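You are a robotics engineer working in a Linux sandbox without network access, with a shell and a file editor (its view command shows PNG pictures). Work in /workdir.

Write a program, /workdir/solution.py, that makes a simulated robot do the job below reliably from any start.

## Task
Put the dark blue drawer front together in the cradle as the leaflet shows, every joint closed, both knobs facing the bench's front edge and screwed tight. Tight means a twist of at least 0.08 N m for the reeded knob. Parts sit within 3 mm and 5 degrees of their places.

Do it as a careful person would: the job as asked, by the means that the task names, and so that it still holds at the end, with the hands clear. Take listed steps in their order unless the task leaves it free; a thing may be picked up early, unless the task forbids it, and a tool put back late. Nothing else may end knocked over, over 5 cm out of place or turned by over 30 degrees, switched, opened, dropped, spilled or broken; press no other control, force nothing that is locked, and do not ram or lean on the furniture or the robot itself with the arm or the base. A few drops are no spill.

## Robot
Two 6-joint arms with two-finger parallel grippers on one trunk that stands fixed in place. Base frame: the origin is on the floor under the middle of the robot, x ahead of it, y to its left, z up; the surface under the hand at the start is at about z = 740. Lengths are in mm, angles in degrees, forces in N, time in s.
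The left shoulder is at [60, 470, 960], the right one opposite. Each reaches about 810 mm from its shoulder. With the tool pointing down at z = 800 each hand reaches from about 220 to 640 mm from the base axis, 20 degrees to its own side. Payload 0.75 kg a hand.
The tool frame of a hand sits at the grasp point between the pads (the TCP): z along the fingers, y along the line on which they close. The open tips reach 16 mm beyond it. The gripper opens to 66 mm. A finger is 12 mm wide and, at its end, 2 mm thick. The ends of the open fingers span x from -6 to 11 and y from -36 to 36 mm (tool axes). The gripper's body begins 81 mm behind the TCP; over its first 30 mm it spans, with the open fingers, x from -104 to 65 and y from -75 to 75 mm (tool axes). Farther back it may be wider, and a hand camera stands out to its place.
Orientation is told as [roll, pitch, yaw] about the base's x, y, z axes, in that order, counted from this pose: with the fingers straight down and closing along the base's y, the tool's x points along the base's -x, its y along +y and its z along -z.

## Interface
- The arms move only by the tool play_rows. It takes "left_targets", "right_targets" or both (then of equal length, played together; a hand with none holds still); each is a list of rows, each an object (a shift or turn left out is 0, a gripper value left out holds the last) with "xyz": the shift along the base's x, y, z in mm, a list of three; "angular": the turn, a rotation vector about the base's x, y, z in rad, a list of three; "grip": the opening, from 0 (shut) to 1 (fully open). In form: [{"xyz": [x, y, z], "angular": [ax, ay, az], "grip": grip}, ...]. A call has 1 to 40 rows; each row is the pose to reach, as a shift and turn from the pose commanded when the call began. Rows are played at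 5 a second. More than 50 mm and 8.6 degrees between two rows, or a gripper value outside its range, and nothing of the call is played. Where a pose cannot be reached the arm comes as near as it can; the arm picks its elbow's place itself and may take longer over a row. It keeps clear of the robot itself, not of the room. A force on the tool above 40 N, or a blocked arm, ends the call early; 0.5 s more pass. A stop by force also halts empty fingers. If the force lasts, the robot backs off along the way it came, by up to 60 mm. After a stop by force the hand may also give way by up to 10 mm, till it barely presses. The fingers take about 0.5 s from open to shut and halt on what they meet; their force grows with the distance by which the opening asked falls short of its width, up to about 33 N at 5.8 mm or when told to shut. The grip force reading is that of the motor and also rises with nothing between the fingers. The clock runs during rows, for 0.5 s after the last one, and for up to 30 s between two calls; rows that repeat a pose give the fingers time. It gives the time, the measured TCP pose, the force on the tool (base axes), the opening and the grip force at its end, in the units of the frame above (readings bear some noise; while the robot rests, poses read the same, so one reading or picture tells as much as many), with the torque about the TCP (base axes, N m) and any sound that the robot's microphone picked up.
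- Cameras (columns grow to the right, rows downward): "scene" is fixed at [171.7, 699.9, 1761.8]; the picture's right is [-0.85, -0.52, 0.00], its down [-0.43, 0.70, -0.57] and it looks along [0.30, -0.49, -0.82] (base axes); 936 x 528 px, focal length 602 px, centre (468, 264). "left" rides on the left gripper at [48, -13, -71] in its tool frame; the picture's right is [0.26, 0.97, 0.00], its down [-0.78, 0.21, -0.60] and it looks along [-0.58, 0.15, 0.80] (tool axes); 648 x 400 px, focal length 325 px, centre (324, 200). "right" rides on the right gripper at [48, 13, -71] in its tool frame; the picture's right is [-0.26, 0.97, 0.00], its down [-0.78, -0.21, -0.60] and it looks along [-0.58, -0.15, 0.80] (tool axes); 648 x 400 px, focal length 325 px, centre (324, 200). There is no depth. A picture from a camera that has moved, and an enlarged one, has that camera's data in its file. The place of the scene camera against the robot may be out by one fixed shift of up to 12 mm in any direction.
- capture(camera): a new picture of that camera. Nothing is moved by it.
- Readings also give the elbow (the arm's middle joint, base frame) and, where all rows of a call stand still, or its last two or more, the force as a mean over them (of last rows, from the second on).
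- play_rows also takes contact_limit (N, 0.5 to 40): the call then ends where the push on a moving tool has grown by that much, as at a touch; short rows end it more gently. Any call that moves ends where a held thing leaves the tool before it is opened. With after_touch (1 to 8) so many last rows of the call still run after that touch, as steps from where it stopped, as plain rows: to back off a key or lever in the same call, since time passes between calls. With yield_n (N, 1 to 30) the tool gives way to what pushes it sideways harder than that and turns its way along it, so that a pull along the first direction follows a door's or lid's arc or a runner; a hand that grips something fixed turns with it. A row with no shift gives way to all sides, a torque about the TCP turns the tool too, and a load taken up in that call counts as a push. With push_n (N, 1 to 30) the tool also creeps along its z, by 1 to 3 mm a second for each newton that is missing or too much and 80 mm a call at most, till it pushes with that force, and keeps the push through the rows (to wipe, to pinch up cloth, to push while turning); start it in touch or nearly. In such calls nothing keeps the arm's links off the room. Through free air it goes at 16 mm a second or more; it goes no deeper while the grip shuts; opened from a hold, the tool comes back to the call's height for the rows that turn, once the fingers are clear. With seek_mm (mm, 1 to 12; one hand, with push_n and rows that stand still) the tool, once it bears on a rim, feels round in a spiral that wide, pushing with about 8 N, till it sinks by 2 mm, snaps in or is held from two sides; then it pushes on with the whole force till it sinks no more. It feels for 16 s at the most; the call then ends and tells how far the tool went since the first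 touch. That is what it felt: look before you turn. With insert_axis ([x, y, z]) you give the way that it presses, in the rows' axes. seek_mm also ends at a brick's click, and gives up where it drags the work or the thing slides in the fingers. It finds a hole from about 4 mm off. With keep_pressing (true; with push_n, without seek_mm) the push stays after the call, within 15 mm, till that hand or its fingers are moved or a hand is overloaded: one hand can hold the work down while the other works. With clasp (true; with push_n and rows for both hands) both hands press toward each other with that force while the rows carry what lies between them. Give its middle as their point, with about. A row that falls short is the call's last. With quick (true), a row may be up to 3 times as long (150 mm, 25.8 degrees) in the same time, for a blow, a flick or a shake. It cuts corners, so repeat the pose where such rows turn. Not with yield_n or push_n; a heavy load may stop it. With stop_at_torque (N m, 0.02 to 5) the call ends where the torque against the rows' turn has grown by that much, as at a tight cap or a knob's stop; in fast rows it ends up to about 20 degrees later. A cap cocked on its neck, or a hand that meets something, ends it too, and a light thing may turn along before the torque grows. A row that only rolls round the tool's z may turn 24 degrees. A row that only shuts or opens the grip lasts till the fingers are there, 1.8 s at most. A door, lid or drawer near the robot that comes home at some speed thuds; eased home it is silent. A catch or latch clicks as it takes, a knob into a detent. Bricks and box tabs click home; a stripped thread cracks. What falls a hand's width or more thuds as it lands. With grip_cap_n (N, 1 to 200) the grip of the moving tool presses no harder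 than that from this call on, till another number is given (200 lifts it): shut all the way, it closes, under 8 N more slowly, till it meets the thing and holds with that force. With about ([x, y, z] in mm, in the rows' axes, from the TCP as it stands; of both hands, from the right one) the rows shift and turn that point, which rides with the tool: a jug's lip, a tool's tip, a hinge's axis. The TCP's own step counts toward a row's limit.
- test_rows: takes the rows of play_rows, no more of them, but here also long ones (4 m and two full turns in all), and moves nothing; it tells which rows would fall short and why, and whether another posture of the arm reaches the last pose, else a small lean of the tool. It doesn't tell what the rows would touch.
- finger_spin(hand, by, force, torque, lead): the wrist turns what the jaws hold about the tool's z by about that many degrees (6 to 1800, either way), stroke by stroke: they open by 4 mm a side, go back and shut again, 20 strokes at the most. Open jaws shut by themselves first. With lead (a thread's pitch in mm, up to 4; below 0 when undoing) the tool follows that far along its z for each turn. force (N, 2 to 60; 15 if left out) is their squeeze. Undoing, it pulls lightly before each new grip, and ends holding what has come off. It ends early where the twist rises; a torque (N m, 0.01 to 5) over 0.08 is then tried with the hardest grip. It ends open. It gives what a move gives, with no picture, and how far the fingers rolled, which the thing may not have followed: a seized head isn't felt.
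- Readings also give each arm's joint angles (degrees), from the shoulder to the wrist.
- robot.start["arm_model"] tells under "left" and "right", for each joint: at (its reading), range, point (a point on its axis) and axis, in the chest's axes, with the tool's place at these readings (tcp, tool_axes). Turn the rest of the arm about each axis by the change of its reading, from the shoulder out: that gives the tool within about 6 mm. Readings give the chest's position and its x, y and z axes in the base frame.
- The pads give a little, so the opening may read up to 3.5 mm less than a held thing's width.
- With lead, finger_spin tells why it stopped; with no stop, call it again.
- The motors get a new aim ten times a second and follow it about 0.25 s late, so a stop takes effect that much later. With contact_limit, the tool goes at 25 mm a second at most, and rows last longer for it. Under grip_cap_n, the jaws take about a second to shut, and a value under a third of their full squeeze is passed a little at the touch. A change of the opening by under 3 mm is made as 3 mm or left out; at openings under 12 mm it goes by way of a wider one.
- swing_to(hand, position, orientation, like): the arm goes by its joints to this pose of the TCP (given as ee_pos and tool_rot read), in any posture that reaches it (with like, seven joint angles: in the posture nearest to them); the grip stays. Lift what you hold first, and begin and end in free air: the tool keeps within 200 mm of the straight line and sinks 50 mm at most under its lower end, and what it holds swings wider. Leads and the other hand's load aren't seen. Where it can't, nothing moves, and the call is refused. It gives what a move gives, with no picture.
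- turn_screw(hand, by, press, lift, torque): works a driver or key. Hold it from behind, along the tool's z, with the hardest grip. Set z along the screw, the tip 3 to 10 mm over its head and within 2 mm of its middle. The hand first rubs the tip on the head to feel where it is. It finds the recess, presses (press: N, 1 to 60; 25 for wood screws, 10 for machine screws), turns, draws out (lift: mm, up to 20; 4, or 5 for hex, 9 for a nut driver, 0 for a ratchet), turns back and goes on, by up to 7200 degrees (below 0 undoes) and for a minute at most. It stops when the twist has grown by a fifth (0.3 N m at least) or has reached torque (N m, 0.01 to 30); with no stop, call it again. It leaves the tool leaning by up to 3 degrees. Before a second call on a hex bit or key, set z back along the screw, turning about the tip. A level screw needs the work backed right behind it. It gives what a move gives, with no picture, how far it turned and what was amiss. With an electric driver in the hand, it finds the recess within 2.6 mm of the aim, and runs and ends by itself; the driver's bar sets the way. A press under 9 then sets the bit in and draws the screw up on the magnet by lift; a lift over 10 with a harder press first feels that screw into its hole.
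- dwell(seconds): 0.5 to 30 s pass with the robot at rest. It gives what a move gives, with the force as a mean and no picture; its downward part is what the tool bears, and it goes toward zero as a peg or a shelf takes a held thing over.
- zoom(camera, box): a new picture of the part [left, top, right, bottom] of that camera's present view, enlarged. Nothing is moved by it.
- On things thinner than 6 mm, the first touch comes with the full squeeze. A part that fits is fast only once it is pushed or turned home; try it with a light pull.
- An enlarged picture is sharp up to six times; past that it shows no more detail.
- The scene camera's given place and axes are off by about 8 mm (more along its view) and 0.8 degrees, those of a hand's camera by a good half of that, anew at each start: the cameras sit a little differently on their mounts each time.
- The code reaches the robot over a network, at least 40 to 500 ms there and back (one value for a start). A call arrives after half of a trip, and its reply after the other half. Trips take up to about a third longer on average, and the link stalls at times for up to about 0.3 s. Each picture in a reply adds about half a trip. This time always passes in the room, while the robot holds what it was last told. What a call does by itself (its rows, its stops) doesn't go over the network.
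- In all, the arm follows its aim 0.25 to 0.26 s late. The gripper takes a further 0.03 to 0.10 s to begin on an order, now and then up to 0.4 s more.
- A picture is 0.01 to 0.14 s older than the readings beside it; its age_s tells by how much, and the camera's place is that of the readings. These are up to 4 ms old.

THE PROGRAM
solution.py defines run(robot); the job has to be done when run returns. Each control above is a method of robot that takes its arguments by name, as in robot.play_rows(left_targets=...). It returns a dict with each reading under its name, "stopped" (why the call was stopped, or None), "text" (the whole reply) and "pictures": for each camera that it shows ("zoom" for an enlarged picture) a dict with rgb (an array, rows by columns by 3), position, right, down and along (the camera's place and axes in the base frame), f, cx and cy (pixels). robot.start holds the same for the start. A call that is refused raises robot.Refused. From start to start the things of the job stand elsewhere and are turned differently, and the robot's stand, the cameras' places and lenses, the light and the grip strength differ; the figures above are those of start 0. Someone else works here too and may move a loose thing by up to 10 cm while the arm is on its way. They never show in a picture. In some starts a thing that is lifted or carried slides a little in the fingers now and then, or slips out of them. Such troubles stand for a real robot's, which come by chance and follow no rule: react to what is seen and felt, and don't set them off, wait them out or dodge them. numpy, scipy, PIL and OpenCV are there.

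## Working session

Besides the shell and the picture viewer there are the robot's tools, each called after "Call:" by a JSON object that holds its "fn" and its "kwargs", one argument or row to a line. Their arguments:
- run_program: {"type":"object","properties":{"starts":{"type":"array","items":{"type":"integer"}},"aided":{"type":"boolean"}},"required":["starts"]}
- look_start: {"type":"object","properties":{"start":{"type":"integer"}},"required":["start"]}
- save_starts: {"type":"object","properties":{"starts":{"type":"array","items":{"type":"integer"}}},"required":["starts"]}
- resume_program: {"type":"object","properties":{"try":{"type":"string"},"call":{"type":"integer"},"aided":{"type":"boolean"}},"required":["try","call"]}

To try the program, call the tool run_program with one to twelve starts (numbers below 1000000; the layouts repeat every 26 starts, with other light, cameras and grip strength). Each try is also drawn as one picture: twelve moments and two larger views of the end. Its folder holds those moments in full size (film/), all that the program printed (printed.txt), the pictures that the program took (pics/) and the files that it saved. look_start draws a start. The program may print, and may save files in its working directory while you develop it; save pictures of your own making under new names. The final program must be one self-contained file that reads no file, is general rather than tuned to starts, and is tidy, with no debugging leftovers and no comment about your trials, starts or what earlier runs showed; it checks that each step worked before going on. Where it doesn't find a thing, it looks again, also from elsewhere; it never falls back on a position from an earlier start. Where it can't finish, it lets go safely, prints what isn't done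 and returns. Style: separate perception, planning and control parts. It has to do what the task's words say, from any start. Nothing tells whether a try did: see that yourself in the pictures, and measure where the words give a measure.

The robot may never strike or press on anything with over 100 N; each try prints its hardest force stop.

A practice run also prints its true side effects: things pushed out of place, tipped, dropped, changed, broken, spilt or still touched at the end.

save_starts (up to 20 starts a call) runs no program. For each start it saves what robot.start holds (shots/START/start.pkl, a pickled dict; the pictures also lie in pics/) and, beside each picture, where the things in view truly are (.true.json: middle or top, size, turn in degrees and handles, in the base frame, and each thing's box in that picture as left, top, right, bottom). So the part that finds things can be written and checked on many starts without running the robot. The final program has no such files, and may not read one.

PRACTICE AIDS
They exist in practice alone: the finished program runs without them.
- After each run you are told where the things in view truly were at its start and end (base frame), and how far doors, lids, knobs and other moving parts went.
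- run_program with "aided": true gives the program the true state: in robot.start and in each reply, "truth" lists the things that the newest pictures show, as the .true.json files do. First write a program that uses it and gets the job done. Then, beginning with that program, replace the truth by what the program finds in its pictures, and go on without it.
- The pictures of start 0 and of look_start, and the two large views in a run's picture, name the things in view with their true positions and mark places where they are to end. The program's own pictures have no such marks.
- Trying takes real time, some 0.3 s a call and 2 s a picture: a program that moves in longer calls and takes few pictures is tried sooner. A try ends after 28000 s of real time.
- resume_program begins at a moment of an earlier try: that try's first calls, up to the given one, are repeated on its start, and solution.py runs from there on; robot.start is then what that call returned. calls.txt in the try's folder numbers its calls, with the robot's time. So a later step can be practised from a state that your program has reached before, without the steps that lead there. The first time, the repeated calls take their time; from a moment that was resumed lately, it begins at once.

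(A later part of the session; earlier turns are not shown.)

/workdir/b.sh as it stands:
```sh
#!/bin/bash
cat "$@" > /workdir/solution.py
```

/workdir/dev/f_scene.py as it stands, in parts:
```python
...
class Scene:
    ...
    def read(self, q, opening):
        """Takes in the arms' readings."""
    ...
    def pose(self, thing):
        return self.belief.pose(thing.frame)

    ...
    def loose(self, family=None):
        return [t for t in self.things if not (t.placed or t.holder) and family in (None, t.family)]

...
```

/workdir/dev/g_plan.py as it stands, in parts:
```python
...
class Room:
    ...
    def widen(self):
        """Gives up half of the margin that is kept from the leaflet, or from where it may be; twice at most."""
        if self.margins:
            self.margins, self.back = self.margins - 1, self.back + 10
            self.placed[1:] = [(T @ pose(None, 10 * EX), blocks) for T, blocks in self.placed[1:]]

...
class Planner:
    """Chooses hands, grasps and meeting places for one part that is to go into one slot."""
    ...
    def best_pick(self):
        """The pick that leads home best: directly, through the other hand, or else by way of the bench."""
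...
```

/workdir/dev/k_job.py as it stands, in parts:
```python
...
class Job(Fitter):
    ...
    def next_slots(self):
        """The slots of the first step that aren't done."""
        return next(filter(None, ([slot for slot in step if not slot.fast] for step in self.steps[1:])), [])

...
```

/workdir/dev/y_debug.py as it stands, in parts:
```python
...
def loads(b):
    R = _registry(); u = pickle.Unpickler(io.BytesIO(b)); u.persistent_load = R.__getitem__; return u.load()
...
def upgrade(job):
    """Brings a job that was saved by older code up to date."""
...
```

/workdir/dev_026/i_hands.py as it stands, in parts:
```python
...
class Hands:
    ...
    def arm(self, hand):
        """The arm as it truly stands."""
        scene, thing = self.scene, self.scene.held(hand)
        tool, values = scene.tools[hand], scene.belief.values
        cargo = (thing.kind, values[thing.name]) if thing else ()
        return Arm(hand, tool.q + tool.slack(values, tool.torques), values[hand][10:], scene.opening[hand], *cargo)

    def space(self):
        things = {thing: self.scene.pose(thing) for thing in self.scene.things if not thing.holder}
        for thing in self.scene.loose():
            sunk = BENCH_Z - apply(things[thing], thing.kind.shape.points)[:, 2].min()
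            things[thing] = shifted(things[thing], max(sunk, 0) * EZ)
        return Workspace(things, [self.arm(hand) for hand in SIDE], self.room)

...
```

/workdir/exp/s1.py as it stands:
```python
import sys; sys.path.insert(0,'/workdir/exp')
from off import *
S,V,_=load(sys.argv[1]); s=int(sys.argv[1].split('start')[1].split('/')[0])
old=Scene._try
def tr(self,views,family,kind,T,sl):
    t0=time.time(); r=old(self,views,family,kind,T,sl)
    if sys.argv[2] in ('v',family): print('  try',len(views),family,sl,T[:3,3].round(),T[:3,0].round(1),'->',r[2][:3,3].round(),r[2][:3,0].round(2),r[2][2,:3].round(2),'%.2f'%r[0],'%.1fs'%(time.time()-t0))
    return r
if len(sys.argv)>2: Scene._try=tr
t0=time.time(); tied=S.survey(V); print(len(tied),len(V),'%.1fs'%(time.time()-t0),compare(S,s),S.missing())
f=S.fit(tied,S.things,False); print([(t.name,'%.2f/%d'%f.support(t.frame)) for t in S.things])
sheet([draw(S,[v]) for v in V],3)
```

```bash
cd /workdir && python3 exp/s1.py runs/026_start39/survey0710.pkl knob 2>&1 | tail -12 | cut -c1-400; sed -n 1,140p dev/g_plan.py
```

```text
  try 7 knob 5 [278. 626. 751.] [ 0.5  0.8 -0.2] -> [279. 626. 751.] [ 0.4   0.88 -0.25] [-0.25  0.01  0.97] 0.30 0.1s
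  try 7 knob 5 [270. 628. 751.] [ 0.   1.  -0.2] -> [264. 626. 752.] [ 0.26  0.94 -0.23] [-0.23 -0.02  0.97] 0.00 0.1s
  try 7 knob 5 [262. 626. 751.] [-0.5  0.8 -0.2] -> [266. 627. 753.] [-0.51  0.84 -0.17] [-0.17  0.    0.99] 0.35 0.1s
  try 7 knob 5 [256. 620. 751.] [-0.8  0.5 -0.2] -> [252. 623. 753.] [-0.83  0.49 -0.27] [-0.27 -0.    0.96] 0.00 0.1s
  try 7 knob 5 [254. 612. 751.] [-1.   0.  -0.2] -> [245. 611. 751.] [-0.97 -0.01 -0.23] [-0.23  0.    0.97] 0.00 0.1s
  try 7 knob 5 [256. 604. 751.] [-0.8 -0.5 -0.2] -> [257. 601. 748.] [-0.78 -0.57 -0.24] [-0.24 -0.    0.97] 0.13 0.1s
  try 7 knob 5 [262. 598. 751.] [-0.5 -0.8 -0.2] -> [262. 598. 751.] [-0.49 -0.84 -0.22] [-0.22  0.    0.97] -0.07 0.0s
  try 7 knob 5 [270. 596. 751.] [-0.  -1.  -0.2] -> [270. 596. 751.] [-0.   -0.97 -0.22] [-0.22  0.    0.97] -0.07 0.0s
  try 7 knob 5 [278. 598. 751.] [ 0.5 -0.8 -0.2] -> [280. 595. 748.] [ 0.5  -0.84 -0.23] [-0.23  0.    0.97] 0.02 0.0s
  try 7 knob 5 [284. 604. 751.] [ 0.8 -0.5 -0.2] -> [288. 606. 752.] [ 0.84 -0.48 -0.23] [-0.23 -0.    0.97] 0.27 0.0s
7 8 12.9s up/pa[-96  20  93] up/ra[78  7 84] ra/ra[72  5 12] ra/ra[ 85   7 158] pa/ra[72 86 84] cradle [ 470.6 -101.9] 0.1 pa/ra[ 72 -73  86] kn/ra[ 59 -71  86] up/st[ -38 -149   97] kn/kn[-205  288    0] []
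[('upright 15', '0.33/3'), ('upright 22', '0.00/0'), ('rail 36', '1.00/8'), ('rail 38', '0.03/34'), ('panel 41', '0.00/1'), ('cradle 45', '0.92/145'), ('panel 51', '0.00/0'), ('knob 55', '0.17/6'), ('upright 72', '0.55/11'), ('knob 193', '0.57/7')]


# ======================================================================================
# Planning: keeping clear of things
# ======================================================================================

USUAL_LOW = np.array([-95, -52, 30, -163, 18, -165]) * DEG
USUAL_HIGH = np.array([97, 62, 165, 163, 108, 165]) * DEG
STRETCH = np.array([6, 6, 3, 6, 6, 6]) * DEG
AT_WORK, IN_TRANSIT = np.array([7.0, 0.4, -1.0, 0.0]), np.array([25.0, 18.0, 15.0, 55.0])
RANDOM = np.random.default_rng(0)


def strain(q):
    """A cost that grows from 0 to 1 for each joint that nears an end of its usual range."""
    return (np.clip(1 - np.minimum(q - USUAL_LOW, USUAL_HIGH - q) / (22 * DEG), 0, 1) ** 2).sum()


def block_distances(points, blocks):
    """The distance of each point from the nearest of some blocks (axes, centres and half sizes)."""
    axes, centres, halves = blocks
    beyond = np.abs((points - centres[:, None]) @ axes) - halves[:, None]
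    outside = np.maximum(beyond, 0)
    return (np.sqrt(np.einsum("bpk,bpk->bp", outside, outside)) + np.minimum(beyond.max(2), 0)).min(0)


def stacked(placed):
    """The blocks of some (pose, blocks) pairs as three arrays."""
    rows = [(T[:3, :3], apply(T, centre), half) for T, blocks in placed for centre, half in blocks]
    return [np.array(column) for column in zip(*rows)]


class Arm:
    """An arm at true joint angles q, with its opening and the kind of thing that it holds at `hold`."""

    LINKS = np.array([(1 - t, t, 0) for t in (0.4, 0.6, 0.8, 1)] + [(0, 1 - t, t) for t in (0.17, 0.33, 0.5, 0.67, 0.83)])
    LINK_RADIUS, SHOULDER_RADIUS, LEAST_REACH = 48.0, 125.0, 70.0

    def __init__(self, hand, q, shift, opening, kind=None, hold=None):
        self.hand, self.q, self.shift, self.opening, self.kind, self.hold = hand, q, shift, opening, kind, hold
        self.posture = Posture(hand, q)
        self.tool = shifted(self.posture.tool, shift)

    def at(self, q):
        return Arm(self.hand, q, self.shift, self.opening, self.kind, self.hold)

    def reaching(self, tool, slack=0.0):
        """The arm with its tool at this pose, or None if that is out of its usual range."""
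        q = joint_angles(self.hand, shifted(tool, -self.shift))
        if q is None or (q < USUAL_LOW - slack).any() or (q > USUAL_HIGH + slack).any():
            return None
        return self.at(q)

    def holding(self, opening, kind=None, hold=None):
        return Arm(self.hand, self.q, self.shift, opening, kind, hold)

    def balls(self):
        """Centres and radii that cover the links, the hand, the fingers and the load, and where these start."""
        joints = np.array([self.posture.shoulder, self.posture.elbow, self.posture.wrist]) + self.shift
        spheres = HAND_SPHERES[self.hand]
        local = [spheres[:, :3]] + [probes + side * self.opening / 2 * EY for side, probes in FINGER_PROBES.items()]
        centres = np.vstack([self.LINKS @ joints, apply(self.tool, np.vstack(local))])
        starts = [0, len(self.LINKS) + len(spheres), len(centres)]
        centres = np.vstack([centres, apply(self.tool @ self.hold, self.kind.probes) if self.kind else [1e4 * (EX + EZ)]])
        radii = np.zeros(len(centres))
        radii[:starts[1]] = np.r_[np.full(len(self.LINKS), self.LINK_RADIUS), spheres[:, 3]]
        return centres, radii, starts

    def from_itself(self):
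        """How far the hand and its load are from the robot's own body, and the wrist from being over the shoulder."""
        (centres, radii, starts), posture, links = self.balls, self.posture, len(self.LINKS)
        outer = np.r_[starts[1] - 4:starts[1], starts[2]:len(centres)]
        from_links = (cdist(centres[outer], centres[:links - 1]).min(1) - radii[outer]).min() - self.LINK_RADIUS
        from_trunk = np.minimum(np.linalg.norm(centres - posture.shoulder, axis=1) - self.SHOULDER_RADIUS, centres[:, 0])
        reach = (posture.wrist - posture.shoulder) @ cross(posture.axes[1], EZ)
        return min(from_links, (from_trunk - radii)[links:].min(), reach - self.LEAST_REACH)

    def from_arm(self, arm):
        """The distance of each of this arm's balls from another arm and its load."""
        centres, radii, starts = arm.balls
        distances = (cdist(self.balls[0], centres[:starts[2]]) - np.maximum(radii[:starts[2]], 4)).min(1)
        distances[:self.balls[2][1]] -= 6
        if arm.kind:
            distances = np.minimum(distances, block_distances(self.balls[0], stacked([(arm.tool @ arm.hold, arm.kind.blocks)])))
        return distances


class Room:
    """What stands still round the work: the robot's stand, the bench with its ends, and the leaflet."""

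    YS = np.arange(-1000.0, 1001, 20)
    FLOOR = [PLATFORM, (np.array([BENCH_FRONT + 500, 0, BENCH_Z - 50]), np.array([500, 1500, 50]))]

    def __init__(self, middle, leaflet=None, used=None):
        """Where the leaflet isn't known, the bench counts as free only as far back as the points `used` lie on it."""
        self.middle, self.margins = middle, 2
        self.back = np.full(len(self.YS), 520.0 if leaflet is None else 790.0)
        self.placed = [(np.eye(4), self.FLOOR)] + [(leaflet, LEAFLET.blocks)] * (leaflet is not None)
        if leaflet is None and used is not None:
            aside = np.maximum(np.abs(self.YS[:, None] - used[:, 1]) - 60, 0)
            self.back = np.maximum((used[:, 0] + 15 - 0.5 * aside).max(1), np.median(used[:, 0]) + 60)

    def widen(self):
        """Gives up half of the margin that is kept from the leaflet, or from where it may be; twice at most."""
        if self.margins:
            self.margins, self.back = self.margins - 1, self.back + 10
            self.placed[1:] = [(T @ pose(None, 10 * EX), blocks) for T, blocks in self.placed[1:]]

    def within(self, points):
        """How far some points are from the ends and the back of the free space."""
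        x, y, z = points.T
        behind = 0.9 * (np.interp(y, self.YS, self.back) - x) + 0.45 * (z - BENCH_Z)
        return np.minimum(760 - np.abs(y - self.middle), np.maximum(behind, z - 1030))


class Workspace:
    """What the arms must keep clear of: the room, the things and each other."""

    LEVERS = np.array([750, 750, 550, 330, 350, 200])

    def __init__(self, things, arms, room):
        """things maps each thing that isn't held to its pose."""
        self.things, self.arms, self.room = things, arms, room
        self.blocks = stacked(room.placed + [(T, thing.kind.blocks) for thing, T in things.items()])

    def with_thing(self, thing, T=None):
        """The same with a thing put elsewhere, or taken away."""
        things = {t: P for t, P in {**self.things, thing: T}.items() if P is not None}
        return Workspace(things, self.arms, self.room)

    def with_arms(self, *arms):
        return Workspace(self.things, arms, self.room)

    def clearance(self, arm):
        """The free distance round an arm's body, its fingers and its load, and how far over the bench the load is."""
        centres, radii, starts = arm.balls
        free = np.minimum(block_distances(centres, self.blocks), self.room.within(centres))
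        for near in self.arms:
            if near.hand != arm.hand:
```

```bash
cd /workdir && ./b.sh dev/[a-z]_*.py && python3 -c "import solution" && rm -rf dev_028 && cp -r dev dev_028 && df -h /workdir | tail -1 && du -sh runs
```

```text
/dev/vda        252G   14G   68G  17% /
12G	runs
```

```bash
cd /workdir && cat > exp/u2.py <<'EOF'
exec(open('/workdir/exp/off.py').read())
J=upgrade(loads(open(sys.argv[1],'rb').read())); S=J.scene
for k in range(3):
    sp=J.space(); slot=J.next_slots()[0]
    for th in S.loose():
        if th.kind is slot.kind:
            t0=time.time(); o=Planner(sp,th,slot).best_pick(); o2=Planner(sp,th).best_pick(); print(k,th.name,S.pose(th)[:3,3].round(),o and (o.arm.hand,gd(o.grasp),round(o.cost,1)),o2 and (o2.arm.hand,gd(o2.grasp),round(o2.cost,1)),'%.1fs'%(time.time()-t0))
    J.room.widen()
EOF
python3 exp/u2.py runs/026_start36/state0301*.pkl; sed -n 140,420p dev/g_plan.py
```

```text
0 upright 88 [584. 301. 750.] None None 0.6s
1 upright 88 [584. 301. 750.] ('left', 'w45 at[-8.  0. -6.] z[1.  0.  0.3] x[-0.3  0.   1. ]', np.float64(2.2)) ('left', 'w45 at[-8.  0. -4.] z[1. 0. 0.] x[0. 0. 1.]', np.float64(7.4)) 1.3s
2 upright 88 [584. 301. 750.] ('left', 'w45 at[-8.  0.  6.] z[ 1.   0.  -0.3] x[-0.3  0.  -1. ]', np.float64(1.5)) ('left', 'w45 at[-8.  0. -4.] z[1. 0. 0.] x[0. 0. 1.]', np.float64(6.8)) 0.9s
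            if near.hand != arm.hand:
                free = np.minimum(free, arm.from_arm(near))
        clear = np.minimum.reduceat(free - radii, starts)
        clear[0] = min(clear[0], arm.from_itself() + 10)
        return np.r_[clear, centres[starts[2]:, 0].mean() - BENCH_FRONT if arm.kind else np.inf]

    def along(self, arm, tools, need, slack=0.0):
        """The arm at each of some tool poses and its least clearance; None if one is out of reach or too tight."""
        arms = []
        for tool in tools:
            there = arm.reaching(tool, slack)
            if there is None or arms and np.abs(there.q - arms[-1].q).max() > 2:
                return None
            arms.append(there)
        least = np.full(4, np.inf)
        for step in arms:
            least = np.minimum(least, self.clearance(step))
            if (least < need).any():
                return None
        return arms, least

    def stroke(self, arm):
        """The angles of the last joint between which the hand can roll freely, in the clockwise order."""
        ends, need = [], min(18, self.clearance(arm)[0] - 1)
        for step in np.array([-1, 1]) * SIDE[arm.hand] * 6 * DEG:
            q = arm.q
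            while abs(q[5] + step) < 168 * DEG and self.clearance(arm.at(q + step * np.eye(6)[5]))[0] > need:
                q = q + step * np.eye(6)[5]
            ends.append(q[5])
        return ends

    def _share_free(self, arm, start, end, need):
        """The share of a straight move of the joints that is free."""
        length, done, safe = np.abs(end - start) @ self.LEVERS + 1e-6, 0.0, 0.0
        while True:
            spare = (self.clearance(arm.at(start + done * (end - start))) - need).min()
            if spare < 0:
                return safe
            if done == 1:
                return 1.0
            safe, done = done, min(1.0, done + max(1.5 * spare, 20) / length)

    def route(self, arm, goal):
        """Joint angles that lead the arm to the goal by free straight moves, or None."""
        need = np.minimum(IN_TRANSIT, np.minimum(self.clearance(arm), self.clearance(arm.at(goal))) - 2)
        if self._share_free(arm, arm.q, goal, need) == 1:
            return [goal]
        trees = [[[arm.q]], [[goal]]]
        for count in range(600):
            width = min(0.15 + count / 150, 1) * np.array([0.6, 0.6, 0.6, 1.2, 0.7, 1.5])
            target = arm.q + RANDOM.random() * (goal - arm.q) + width * (RANDOM.normal(size=6) - (0, 0.6, 0.3, 0, 0, 0))
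            target, paths = np.clip(target, USUAL_LOW, USUAL_HIGH), {}
            for k in (count % 2, 1 - count % 2):
                path = min(trees[k], key=lambda nodes: np.abs(nodes[-1] - target) @ self.LEVERS)
                share = self._share_free(arm, path[-1], target, need)
                if share < 1:
                    share *= 0.8
                target = path[-1] + share * (target - path[-1])
                paths[k] = path + [target]
                if share > 0.05:
                    trees[k].append(paths[k])
            if share == 1:
                return self._shortened(arm, paths[0] + paths[1][-2::-1], need)[1:]
        return None

    def _shortened(self, arm, path, need):
        for _ in range(4):
            k = 1
            while k < len(path) - 1:
                before, after = path[k - 1], path[k + 1]
                eased = (path[k] + (before + after) / 2) / 2
                if self._share_free(arm, before, after, need) == 1:
                    del path[k]
                    continue
                if self._share_free(arm, before, eased, need) == self._share_free(arm, eased, after, need) == 1:
                    path[k] = eased
                k += 1
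        return path


# ======================================================================================
# Planning: grasps
# ======================================================================================


class Grasp:
    """A way to hold a part: the tool's pose in the part's axes, the way in, the part's width there and a cost."""

    squared = None

    def __init__(self, tool, into, width, cost, planned=True):
        self.tool, self.hold, self.into, self.width, self.cost = tool, inverse(tool), into, width, cost
        self.opening, self.planned = min(width + 18, FULL_OPENING), planned

    @property
    def swivels(self):
        """Whether this is a hold on a panel's stud, round which the panel turns easily."""
        return self.width < 6

    def measured(self, hold):
        """The same grasp with the part where it truly sits in the hand."""
        return Grasp(inverse(hold), self.into, self.width, self.cost, False)

    def turned(self, turn):
        """The grasp that a turn of the part's axes makes of this one."""
        return Grasp(turn @ self.tool, turn[:3, :3] @ self.into, self.width, self.cost, self.planned)

    def askew(self, angle):
        """This grasp with the pads at an angle to the part; as they shut, it becomes the grasp `squared`."""
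        spot = self.tool @ pose(None, (3.5, 0, 8))
        grasp = self.turned(spot @ pose(rot_x(angle)) @ inverse(spot))
        grasp.squared, grasp.cost = self, self.cost + 1 + 4 * abs(angle)
        return grasp

    def approach(self, T):
        """The tool's poses on a part at T, and on the way out from there; a level way out soon bends up."""
        way = -T[:3, :3] @ unit(self.into + self.tool[:3, 2])
        level = abs(way[2]) < 0.15 and self.width < 45
        return [shifted(T @ self.tool, by) for by in (0, 20 * way, 22 * way + 45 * EZ if level else 48 * way)]


def pinches(centre, into, closing, room, width, leans, cost=0.0, off_axis=3.5):
    """Grasps on a spot, with fingertips that go `room` beyond it, leaning about the line on which they close."""
    grasps = []
    for flip, lean in itertools.product((-1, 1), {sign * lean * DEG for lean in leans for sign in (-1, 1)}):
        R = rotation(lean * closing) @ axes_from(into, flip * closing)
        beyond = min((room - 5 * abs(np.sin(lean))) / np.cos(lean), 14)
        grasps.append(Grasp(pose(R, centre - R @ (off_axis, 0, 16 - beyond)), into, width, cost + 0.8 * lean ** 2))
    return grasps


def rail_grasps():
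    grasps = []
    for s, y in itertools.product((-1, 1), (0, -28, 28)):
        grasps += pinches(np.array([0, y, s * 9]), -s * EZ, EX, 13, 20, (0, 15, 30, 45), abs(y) / 50)
        grasps += pinches(y * EY, -s * EX, EZ, 7.5, 45, (0, 20, 35), abs(y) / 50)
    return grasps


def upright_grasps():
    grasps = []
    for s in (-1, 1):
        for z in (0, -18, 18):
            grasps += pinches(z * EZ, -s * EX, EY, 7.5, 45, (0, 15, 27, 40), abs(z) / 100)
        grasps += pinches(s * 30 * EZ, -s * EZ, EX, 12, 20, (0, 20, 40, 55, 70))
    return grasps


def panel_grasps():
    grasps = []
    for turn in np.arange(0, 180, 22.5) * DEG:
        grasps += pinches(-11.4 * EX, EX, rot_x(turn) @ EY, 6.4, 5, (0, 15, 28, 40, 47))
    for s in (-1, 1):
        grasps += pinches(s * 43 * EZ, -s * EZ, EX, 12, 8, (0, 20, 35, 50))
    return grasps


def knob_grasps():
    """Grasps on the rim of the cap: from its top, from the side of the foot, and across a knob that has toppled."""
    grasps = pinches(-22 * EX, -EZ, EY, 9, KNOB_WIDTH, (0, 15, 30), 1, 0)
    for closing in (rot_x(turn * DEG) @ EY for turn in range(0, 180, 30)):
        grasps += pinches(-22 * EX, EX, closing, 9, KNOB_WIDTH, (0, 20, 35, 43), 0, 0)
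        grasps += pinches(-21 * EX, -EX, closing, 6, KNOB_WIDTH, (0, 20, 35), 0.5, 0)
    return grasps


GRASPS = {"rail": rail_grasps(), "upright": upright_grasps(), "panel": panel_grasps(), "knob": knob_grasps()}
KNOB_GRIP = 28.5
STEADYING_GRASPS = [grasp for y in range(-160, 161, 40)
                    for grasp in pinches(np.array([0, y, -9]), EZ, EX, 13, 20, (0, 20, 35, 45, 55))]
SCREWING_GRASPS = [Grasp(pose(axes_from(EX, rot_x(turn * DEG) @ EY), -KNOB_GRIP * EX), EX, KNOB_WIDTH, 0)
                   for turn in range(0, 360, 30)]


# ======================================================================================
# Planning: how a part gets to its place
# ======================================================================================


class Slot:
    """A place of the finished front: a pose on another slot's part, reached by going along `way`.

    On its way the part goes into something at each of its entries: a distance from home, with the direction
    in which the fit is close there. The parts in the slots `guides` lead it, a push takes it as far as `stop`,
    and a knob is then started on its thread by way of `rolls`.
    """

    def __init__(self, title, kind, base, offset, entries, guides=(), way=-EZ, stop=0.0):
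        self.title, self.kind, self.base, self.offset, self.way = title, kind, base, offset, way
        self.entries, self.depth, self.guides, self.stop = entries, max(entries, default=0), guides, stop
        self.thing, self.fast, self.rolls = None, False, [roll * DEG for roll in (30, 60, 90) if kind is KNOB]
        self.family = "upright" if kind in (STILE, MUNTIN) else kind.name

    def nominal(self, cradle):
        """The part's pose in the finished front, for a cradle at this pose."""
        return self.base.nominal(cradle) @ self.offset if self.base else cradle

    def leading_points(self):
        """The points of the part that enter first."""
        ahead = self.kind.probes @ (self.way @ self.offset[:3, :3])
        return self.kind.probes[ahead > ahead.max() - 1]

    def raised(self, lift):
        """The part's pose on its base when it is still so far from home."""
        return shifted(self.offset, -lift * self.way)

    def staging(self):
        """The part's pose on its base at the end of its way through free air."""
        return shifted(self.raised(self.depth + 12), (25 + 25 * self.way[0]) * EZ)

    def socket(self, poses):
        """The pose that the base would have if the guides, whose poses are given by thing, stood on it exactly."""
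        if not self.guides:
            return poses(self.base.thing)
        points = np.array([(0, y, z) for z in (-60, 60) for y in (-12, 12)])
        return best_fit(np.vstack([apply(slot.offset, points) for slot in self.guides]),
                        np.vstack([apply(poses(slot.thing), points) for slot in self.guides]),
                        np.tile([0.1, 0.1, 1, 1], len(self.guides)))

    def nudges(self, entry):
        """The shifts with which to try an entry, one after the other."""
        close = self.entries[entry]
        return [a * close + b * cross(self.way, close)
                for a, b in ((0, 0), (0, 0), (0, 0), (1.6, 0), (-1.6, 0), (0, 1.6), (0, -1.6), (3, 0), (-3, 0))]


def assembly():
    """The leaflet's steps, each a list of slots; the first slot is the cradle itself."""
    height, mortise = (RAIL_HEIGHT + UPRIGHT_HEIGHT) / 2, {TENON: EX, TENON - GROOVE: EY}
    cradle = Slot("cradle", CRADLE, None, None, {})
    rail = Slot("bottom rail", RAIL, cradle, pose(None, (PLATE + RAIL_HEIGHT / 2) * EZ), {22: EX})
    stiles = [Slot(hand + " stile", STILE, rail, pose(rot_z(np.pi * (s < 0)), (0, -s * STILE_Y, height)), mortise)
              for hand, s in SIDE.items()]
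    muntin = Slot("muntin", MUNTIN, rail, pose(None, height * EZ), mortise)
    panels = [Slot(hand + " panel", PANEL, rail, pose(None, (0, -s * PANEL_Y, height)), {129: EY, 109: EX}, [stile, muntin])
              for (hand, s), stile in zip(SIDE.items(), stiles)]
    top = Slot("top rail", RAIL, rail, shifted(HALF_TURN_X, 2 * height * EZ), mortise, stiles + [muntin])
    knobs = [Slot(hand + " knob", KNOB, panel, pose(None, -4 * EX), {STUD: EZ}, way=EX, stop=THREAD - 1)
             for hand, panel in zip(SIDE, panels)]
    return [[cradle], [rail], stiles, [muntin], panels, [top], knobs]


class Option:
    """A way to do something with one hand, and what it costs."""

    def __init__(self, cost, arm, grasp, **details):
        self.cost, self.arm, self.grasp = cost, arm, grasp
        self.__dict__.update(details)


def cheapest(options):
    return min((option for option in options if option), key=lambda option: option.cost, default=None)


def effort(arms, clear):
    """The cost of some postures and of their least clearance."""
    return max(strain(arm.q) for arm in arms) + 1.5 * np.exp(-(clear[0] - AT_WORK[0]) / 12)


class Planner:
    """Chooses hands, grasps and meeting places for one part that is to go into one slot."""

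    def __init__(self, space, thing, slot=None, avoid=()):
        self.space, self.arms = space.with_arms(*avoid).with_thing(thing), {arm.hand: arm for arm in space.arms}
        self.thing, self.slot, self.grasps, self.start = thing, slot, GRASPS[thing.family], space.things.get(thing)

    def reach(self, hand, grasp, T, slack=0.0):
        """Going in to the part at T with open fingers, or out again. Fingers that have held it are clear of it."""
        arm, tools = self.arms[hand].holding(grasp.opening), grasp.approach(T)
        if not arm.reaching(tools[0], slack):
            return None
        going = (self.space.with_thing(self.thing, T) if grasp.planned else self.space).along(arm, tools, AT_WORK, slack)
        return going and Option(grasp.cost + effort(*going), going[0][-1], grasp, at=going[0][0])

    def pick(self, hand, grasp, T, slack=0.0):
        """Taking the part from where it rests at T."""
        option = self.reach(hand, grasp, T, slack)
        lifting = option and self.space.along(option.at.holding(grasp.width, self.thing.kind, grasp.hold),
                                              [shifted(T @ grasp.tool, 45 * EZ)], AT_WORK, slack)
        if not lifting:
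            return None
```

```bash
cd /workdir && sed -n 420,640p dev/g_plan.py
```

```text
            return None
        option.cost += max(strain(lifting[0][0].q) - strain(option.at.q), 0)
        return option

    def put(self, hand, grasp, slack=0.0):
        """The best way to bring the part home in this grasp; `turn` is the symmetry that it uses."""
        slot, options = self.slot, []
        if slot.kind is KNOB and grasp.tool[0, 2] < np.cos(28 * DEG):
            return None
        arm, base = self.arms[hand].holding(grasp.width, slot.kind, grasp.hold), self.space.things[slot.base.thing]
        poses = [slot.offset, slot.staging(), slot.raised(slot.depth / 2), slot.raised(slot.depth + 12)]
        poses += [slot.offset @ pose(rot_x(roll)) for roll in slot.rolls]
        for turn in slot.kind.symmetries:
            going = self.space.along(arm, [base @ T @ turn @ grasp.tool for T in poses], AT_WORK - (0, 0, np.inf, 0), slack)
            leaving = going and self.reach(hand, grasp, base @ poses[-1 if slot.kind is KNOB else 0] @ turn, slack)
            if leaving:
                options.append(Option(max(effort(*going), leaving.cost - grasp.cost), going[0][1], grasp, turn=turn))
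        return cheapest(options)

    def puts(self):
        """The ways to bring the part home, by hand and grasp; stretched if there are no others."""
        for slack in (0, STRETCH / 2) if self.slot else ():
            options = list(filter(None, (self.put(hand, grasp, slack) for hand in SIDE for grasp in self.grasps)))
            if options:
                return {(option.arm.hand, option.grasp): option for option in options}
        return {}

    def picks(self, stretching=True):
        """The ways to take the part from where it is, cheapest first; stretched or askew if there are no others."""
        options = [self.pick(hand, grasp, self.start) for hand in SIDE for grasp in self.grasps]
        if stretching and not any(options):
            options = [self.pick(hand, grasp.askew(angle * DEG), self.start, STRETCH)
                       for hand in SIDE for grasp in self.grasps for angle in (0, -7, 7, -14, 14)]
        return sorted(filter(None, options), key=lambda option: option.cost)

    def direct(self, picks):
        """The best of some picks after which the same hand can put the part home."""
        return cheapest(Option(pick.cost + self.puts[key].cost, pick.arm, pick.grasp) for pick in picks
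                        if (key := (pick.arm.hand, pick.grasp.squared or pick.grasp)) in self.puts)

    def best_pick(self):
        """The pick that leads home best: directly, through the other hand, or else by way of the bench."""
        picks = self.picks()
        options = [self.direct(picks)]
        if not options[0] or options[0].cost > 2:
            for hand in SIDE:
                for pick in [pick for pick in picks if pick.arm.hand == hand][:8]:
                    meeting = self.handover(hand, pick.grasp.squared or pick.grasp, 150)
                    if meeting:
                        options.append(Option(1.5 + pick.cost + meeting.cost, pick.arm, pick.grasp))
        return cheapest(options) or cheapest(Option(pick.cost + 6, pick.arm, pick.grasp) for pick in picks)

    def handover(self, hand, grasp, tries=700):
        """Where the part, held in this grasp, can pass to the other hand in a grasp that leads home.

        A knob that only this hand can put home passes all the same, to be laid down the right way up.
        """
        takers = [put for (taker, _), put in self.puts.items() if taker != hand]
        if not takers and self.thing.kind is KNOB:
            takers = self.puts.values()
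        takers = sorted((put for put in takers if not put.grasp.swivels and self._compatible(hand, grasp, put.grasp)),
                        key=lambda put: put.cost + put.grasp.cost)[:10]
        giver, taker, meetings = self.arms[hand].holding(grasp.width, self.thing.kind, grasp.hold), self.arms[other(hand)], []
        for _ in range(tries * bool(takers)):
            R = axes_from(RANDOM.normal((0.3, 0.7 * SIDE[hand], -0.5), 0.4), RANDOM.normal(size=3))
            T = pose(R @ grasp.hold[:3, :3], RANDOM.uniform((335, -110, 860), (470, 110, 1060)))
            first = giver.reaching(T @ grasp.tool)
            for put in takers if first else ():
                second = taker.reaching(T @ put.grasp.tool)
                if second:
                    cost = put.cost + put.grasp.cost + strain(first.q) + strain(second.q) + (T[2, 3] - 860) / 400
                    meetings.append(Option(cost, first, put.grasp, pose=T))
        for meeting in sorted(meetings, key=lambda option: option.cost)[:60]:
            T, taking = meeting.pose, meeting.grasp
            if (self.space.clearance(meeting.arm) < IN_TRANSIT + 5).any():
                continue
            coming = self.space.with_arms(meeting.arm).along(taker.holding(taking.opening), taking.approach(T), AT_WORK + (3, 4, 0, 0))
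            holder = coming and coming[0][0].holding(taking.width)
            if coming and self.space.with_arms(holder).along(giver.holding(grasp.opening), grasp.approach(T), AT_WORK):
                return meeting
        return None

    def _compatible(self, hand, grasp, taking):
        """Whether two hands can be on the part in these grasps at once."""
        def points(hand, grasp):
            tips = [probes + side * grasp.opening / 2 * EY for side, probes in FINGER_PROBES.items()]
            balls = np.vstack([HAND_SPHERES[hand] + (0, 0, 0, 7)] + [np.c_[tip, np.full(len(tip), 7)] for tip in tips])
            return apply(grasp.tool, balls[:, :3]), balls[:, 3]

        (a, ra), (b, rb) = points(hand, grasp), points(other(hand), taking)
        return (cdist(a, b) - ra[:, None] - rb).min() > 3

    def regrasp(self):
        """A hold on the part, which stands in its slot, in which it can be brought home."""
        options = []
        for (hand, _), put in self.puts.items():
            option = self.reach(hand, put.grasp.turned(put.turn), self.start, 4 * DEG)
            options.append(option and Option(option.cost + put.cost, option.arm, option.grasp))
        return cheapest(options)

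    def resting_place(self, hand, grasp, is_bare):
        """Where to lay the part down so that it is out of the way and easy to take; with less care if need be."""
        kind, options = self.thing.kind, []
        others = [column[len(Room.FLOOR):] for column in self.space.blocks]
        for count in range(24000):
            careless = count > 14000
            if careless and options or sum(option.cost < 1.6 + len(options) / 40 for option in options) >= 4:
                break
            attitude = kind.rests[count % len(kind.rests)]
            place = RANDOM.uniform((BENCH_FRONT + 25, -560, 0), (640, 560, 8 * careless))
            T = pose(rot_z(RANDOM.uniform(-np.pi, np.pi)) @ attitude,
                     place + (0, self.space.room.middle, BENCH_Z - (kind.shape.points @ attitude[2]).min()))
            points = apply(T, kind.probes)
            if not is_bare(points) or block_distances(points, others).min() < (8 if careless else 22):
                continue
            down = self.pick(hand, grasp, T, 8 * DEG * careless)
            if down:
                options.append(Option(down.cost + self.onward_cost(T) + abs(place[1]) / 800, down.arm, grasp, pose=T))
        return cheapest(options)

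    def onward_cost(self, T):
        """What it costs to go on with the part from where it rests at T: home if that can be, or else a step nearer."""
        picks = filter(None, (self.pick(*key, T) for key in self.puts or itertools.product(SIDE, self.grasps)))
        onward = (self.direct if self.slot else cheapest)(picks)
        if onward:
            return onward.cost
        ways = {tuple(grasp.into) for _, grasp in self.puts}
        return 5 if any(self.pick(hand, grasp, T) for hand in SIDE for grasp in self.grasps if tuple(grasp.into) in ways) else 7


def rail_hold(space, rail, hand, y, avoid=()):
    """How a hand can take hold of the top rail of the front, near a given y."""
    planner = Planner(space, rail, None, avoid)
    options = [option for grasp in STEADYING_GRASPS if (option := planner.reach(hand, grasp, planner.start))]
    for option in options:
        option.cost += abs(option.at.tool[1, 3] - y) / 150
    return cheapest(options)


def screwing(space, slot, rail, cradle):
    """How to screw a slot's knob tight: an option for the hand that turns it, and one for the other on the top rail."""
    panel = slot.base.nominal(cradle)
    planner, turners = Planner(space.with_thing(slot.base.thing, panel), slot.thing), []
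    for hand, grasp in itertools.product(SIDE, SCREWING_GRASPS):
        option = planner.reach(hand, grasp, panel @ slot.raised(THREAD / 2), 8 * DEG)
        if option:
            start, end = planner.space.stroke(option.at)
            option.cost += 3 - abs(end - start) + 0.3 * abs(option.at.q[5] - (start + end) / 2)
            option.sweep = [option.at.at(np.r_[option.at.q[:5], roll]) for roll in np.linspace(start, end, 7)]
            turners.append(option)
    plans = []
    for turner in filter(None, (cheapest(option for option in turners if option.arm.hand == hand) for hand in SIDE)):
        holder = rail_hold(space, rail, other(turner.arm.hand), turner.at.tool[1, 3] + 30, turner.sweep + [turner.arm])
        plans.append((turner.cost + (holder.cost if holder else 6), turner, holder))
    return min(plans, key=lambda plan: plan[0])[1:] if plans else (None, None)


def built(space, slots, cradle):
    """The workspace as it will be when some more slots are filled."""
    for slot in slots:
        if not slot.thing:
            space = space.with_thing(Thing(slot.title, slot.family, slot.kind), slot.nominal(cradle))
    return space


def shut_in(space, thing, slots, cradle):
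    """Whether a loose part lies where some slots are, or would be hard to take once they are filled."""
    T = space.things[thing]
    places = stacked([(shifted(slot.nominal(cradle), lift * EZ), slot.kind.blocks) for slot in slots for lift in (0, 30)])
    if block_distances(apply(T, thing.kind.probes), places).min() < 8:
        return True
    later = cheapest(Planner(built(space, slots, cradle), thing).picks(stretching=False))
    if later and later.cost < 1.5:
        return False
    now = cheapest(Planner(space, thing).picks())
    return bool(now) and (not later or later.cost > now.cost + 0.5)


def obstacles(space, thing):
    """The loose parts without which a part could be taken."""
    T = space.things[thing]
    return [part for part, there in space.things.items() if part is not thing and not part.placed
            and gap(there, T)[0] < 320 and Planner(space.with_thing(part), thing).picks()]


def viewpoint(space, arm, mount, points, hidden, facing=None, across=None, nearest=130, suits=None):
    """A posture from which the arm's camera sees some points.

    hidden(arm, eye) tells the share of them that is hidden. The camera stands within 50 degrees of the
    direction `facing`, and rather at a right angle to the direction `across`; `suits` can rule directions out.
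    """
    centre, options = points.mean(0), []
    aim = rot_x(-12 * DEG)
    for _ in range(2500):
        direction, distance = unit(RANDOM.normal(size=3)), nearest * RANDOM.uniform(1, 1.8) ** 2
        direction[2] = abs(direction[2])
        if facing is not None:
            direction = unit(facing + 0.75 * direction)
        camera = pose(axes_from(-direction, RANDOM.normal(size=3)) @ aim, centre + distance * direction)
        there = (not suits or suits(direction)) and arm.reaching(camera @ inverse(mount))
        if there:
            cost = distance / 200 + strain(there.q) + np.abs(there.q - arm.q) @ Workspace.LEVERS / 2500
            cost += direction[2] ** 2 + (0 if across is None else 1.5 * (direction @ across) ** 2)
            options.append(Option(cost, there, None, eye=camera[:3, 3]))
    best = None
    for option in sorted(options, key=lambda option: option.cost):
        if best and option.cost > best.cost:
            break
        if (space.clearance(option.arm) > IN_TRANSIT + 3).all():
            option.cost += 4 * hidden(option.arm, option.eye)
            best = cheapest([best, option])
    return best and best.arm
```

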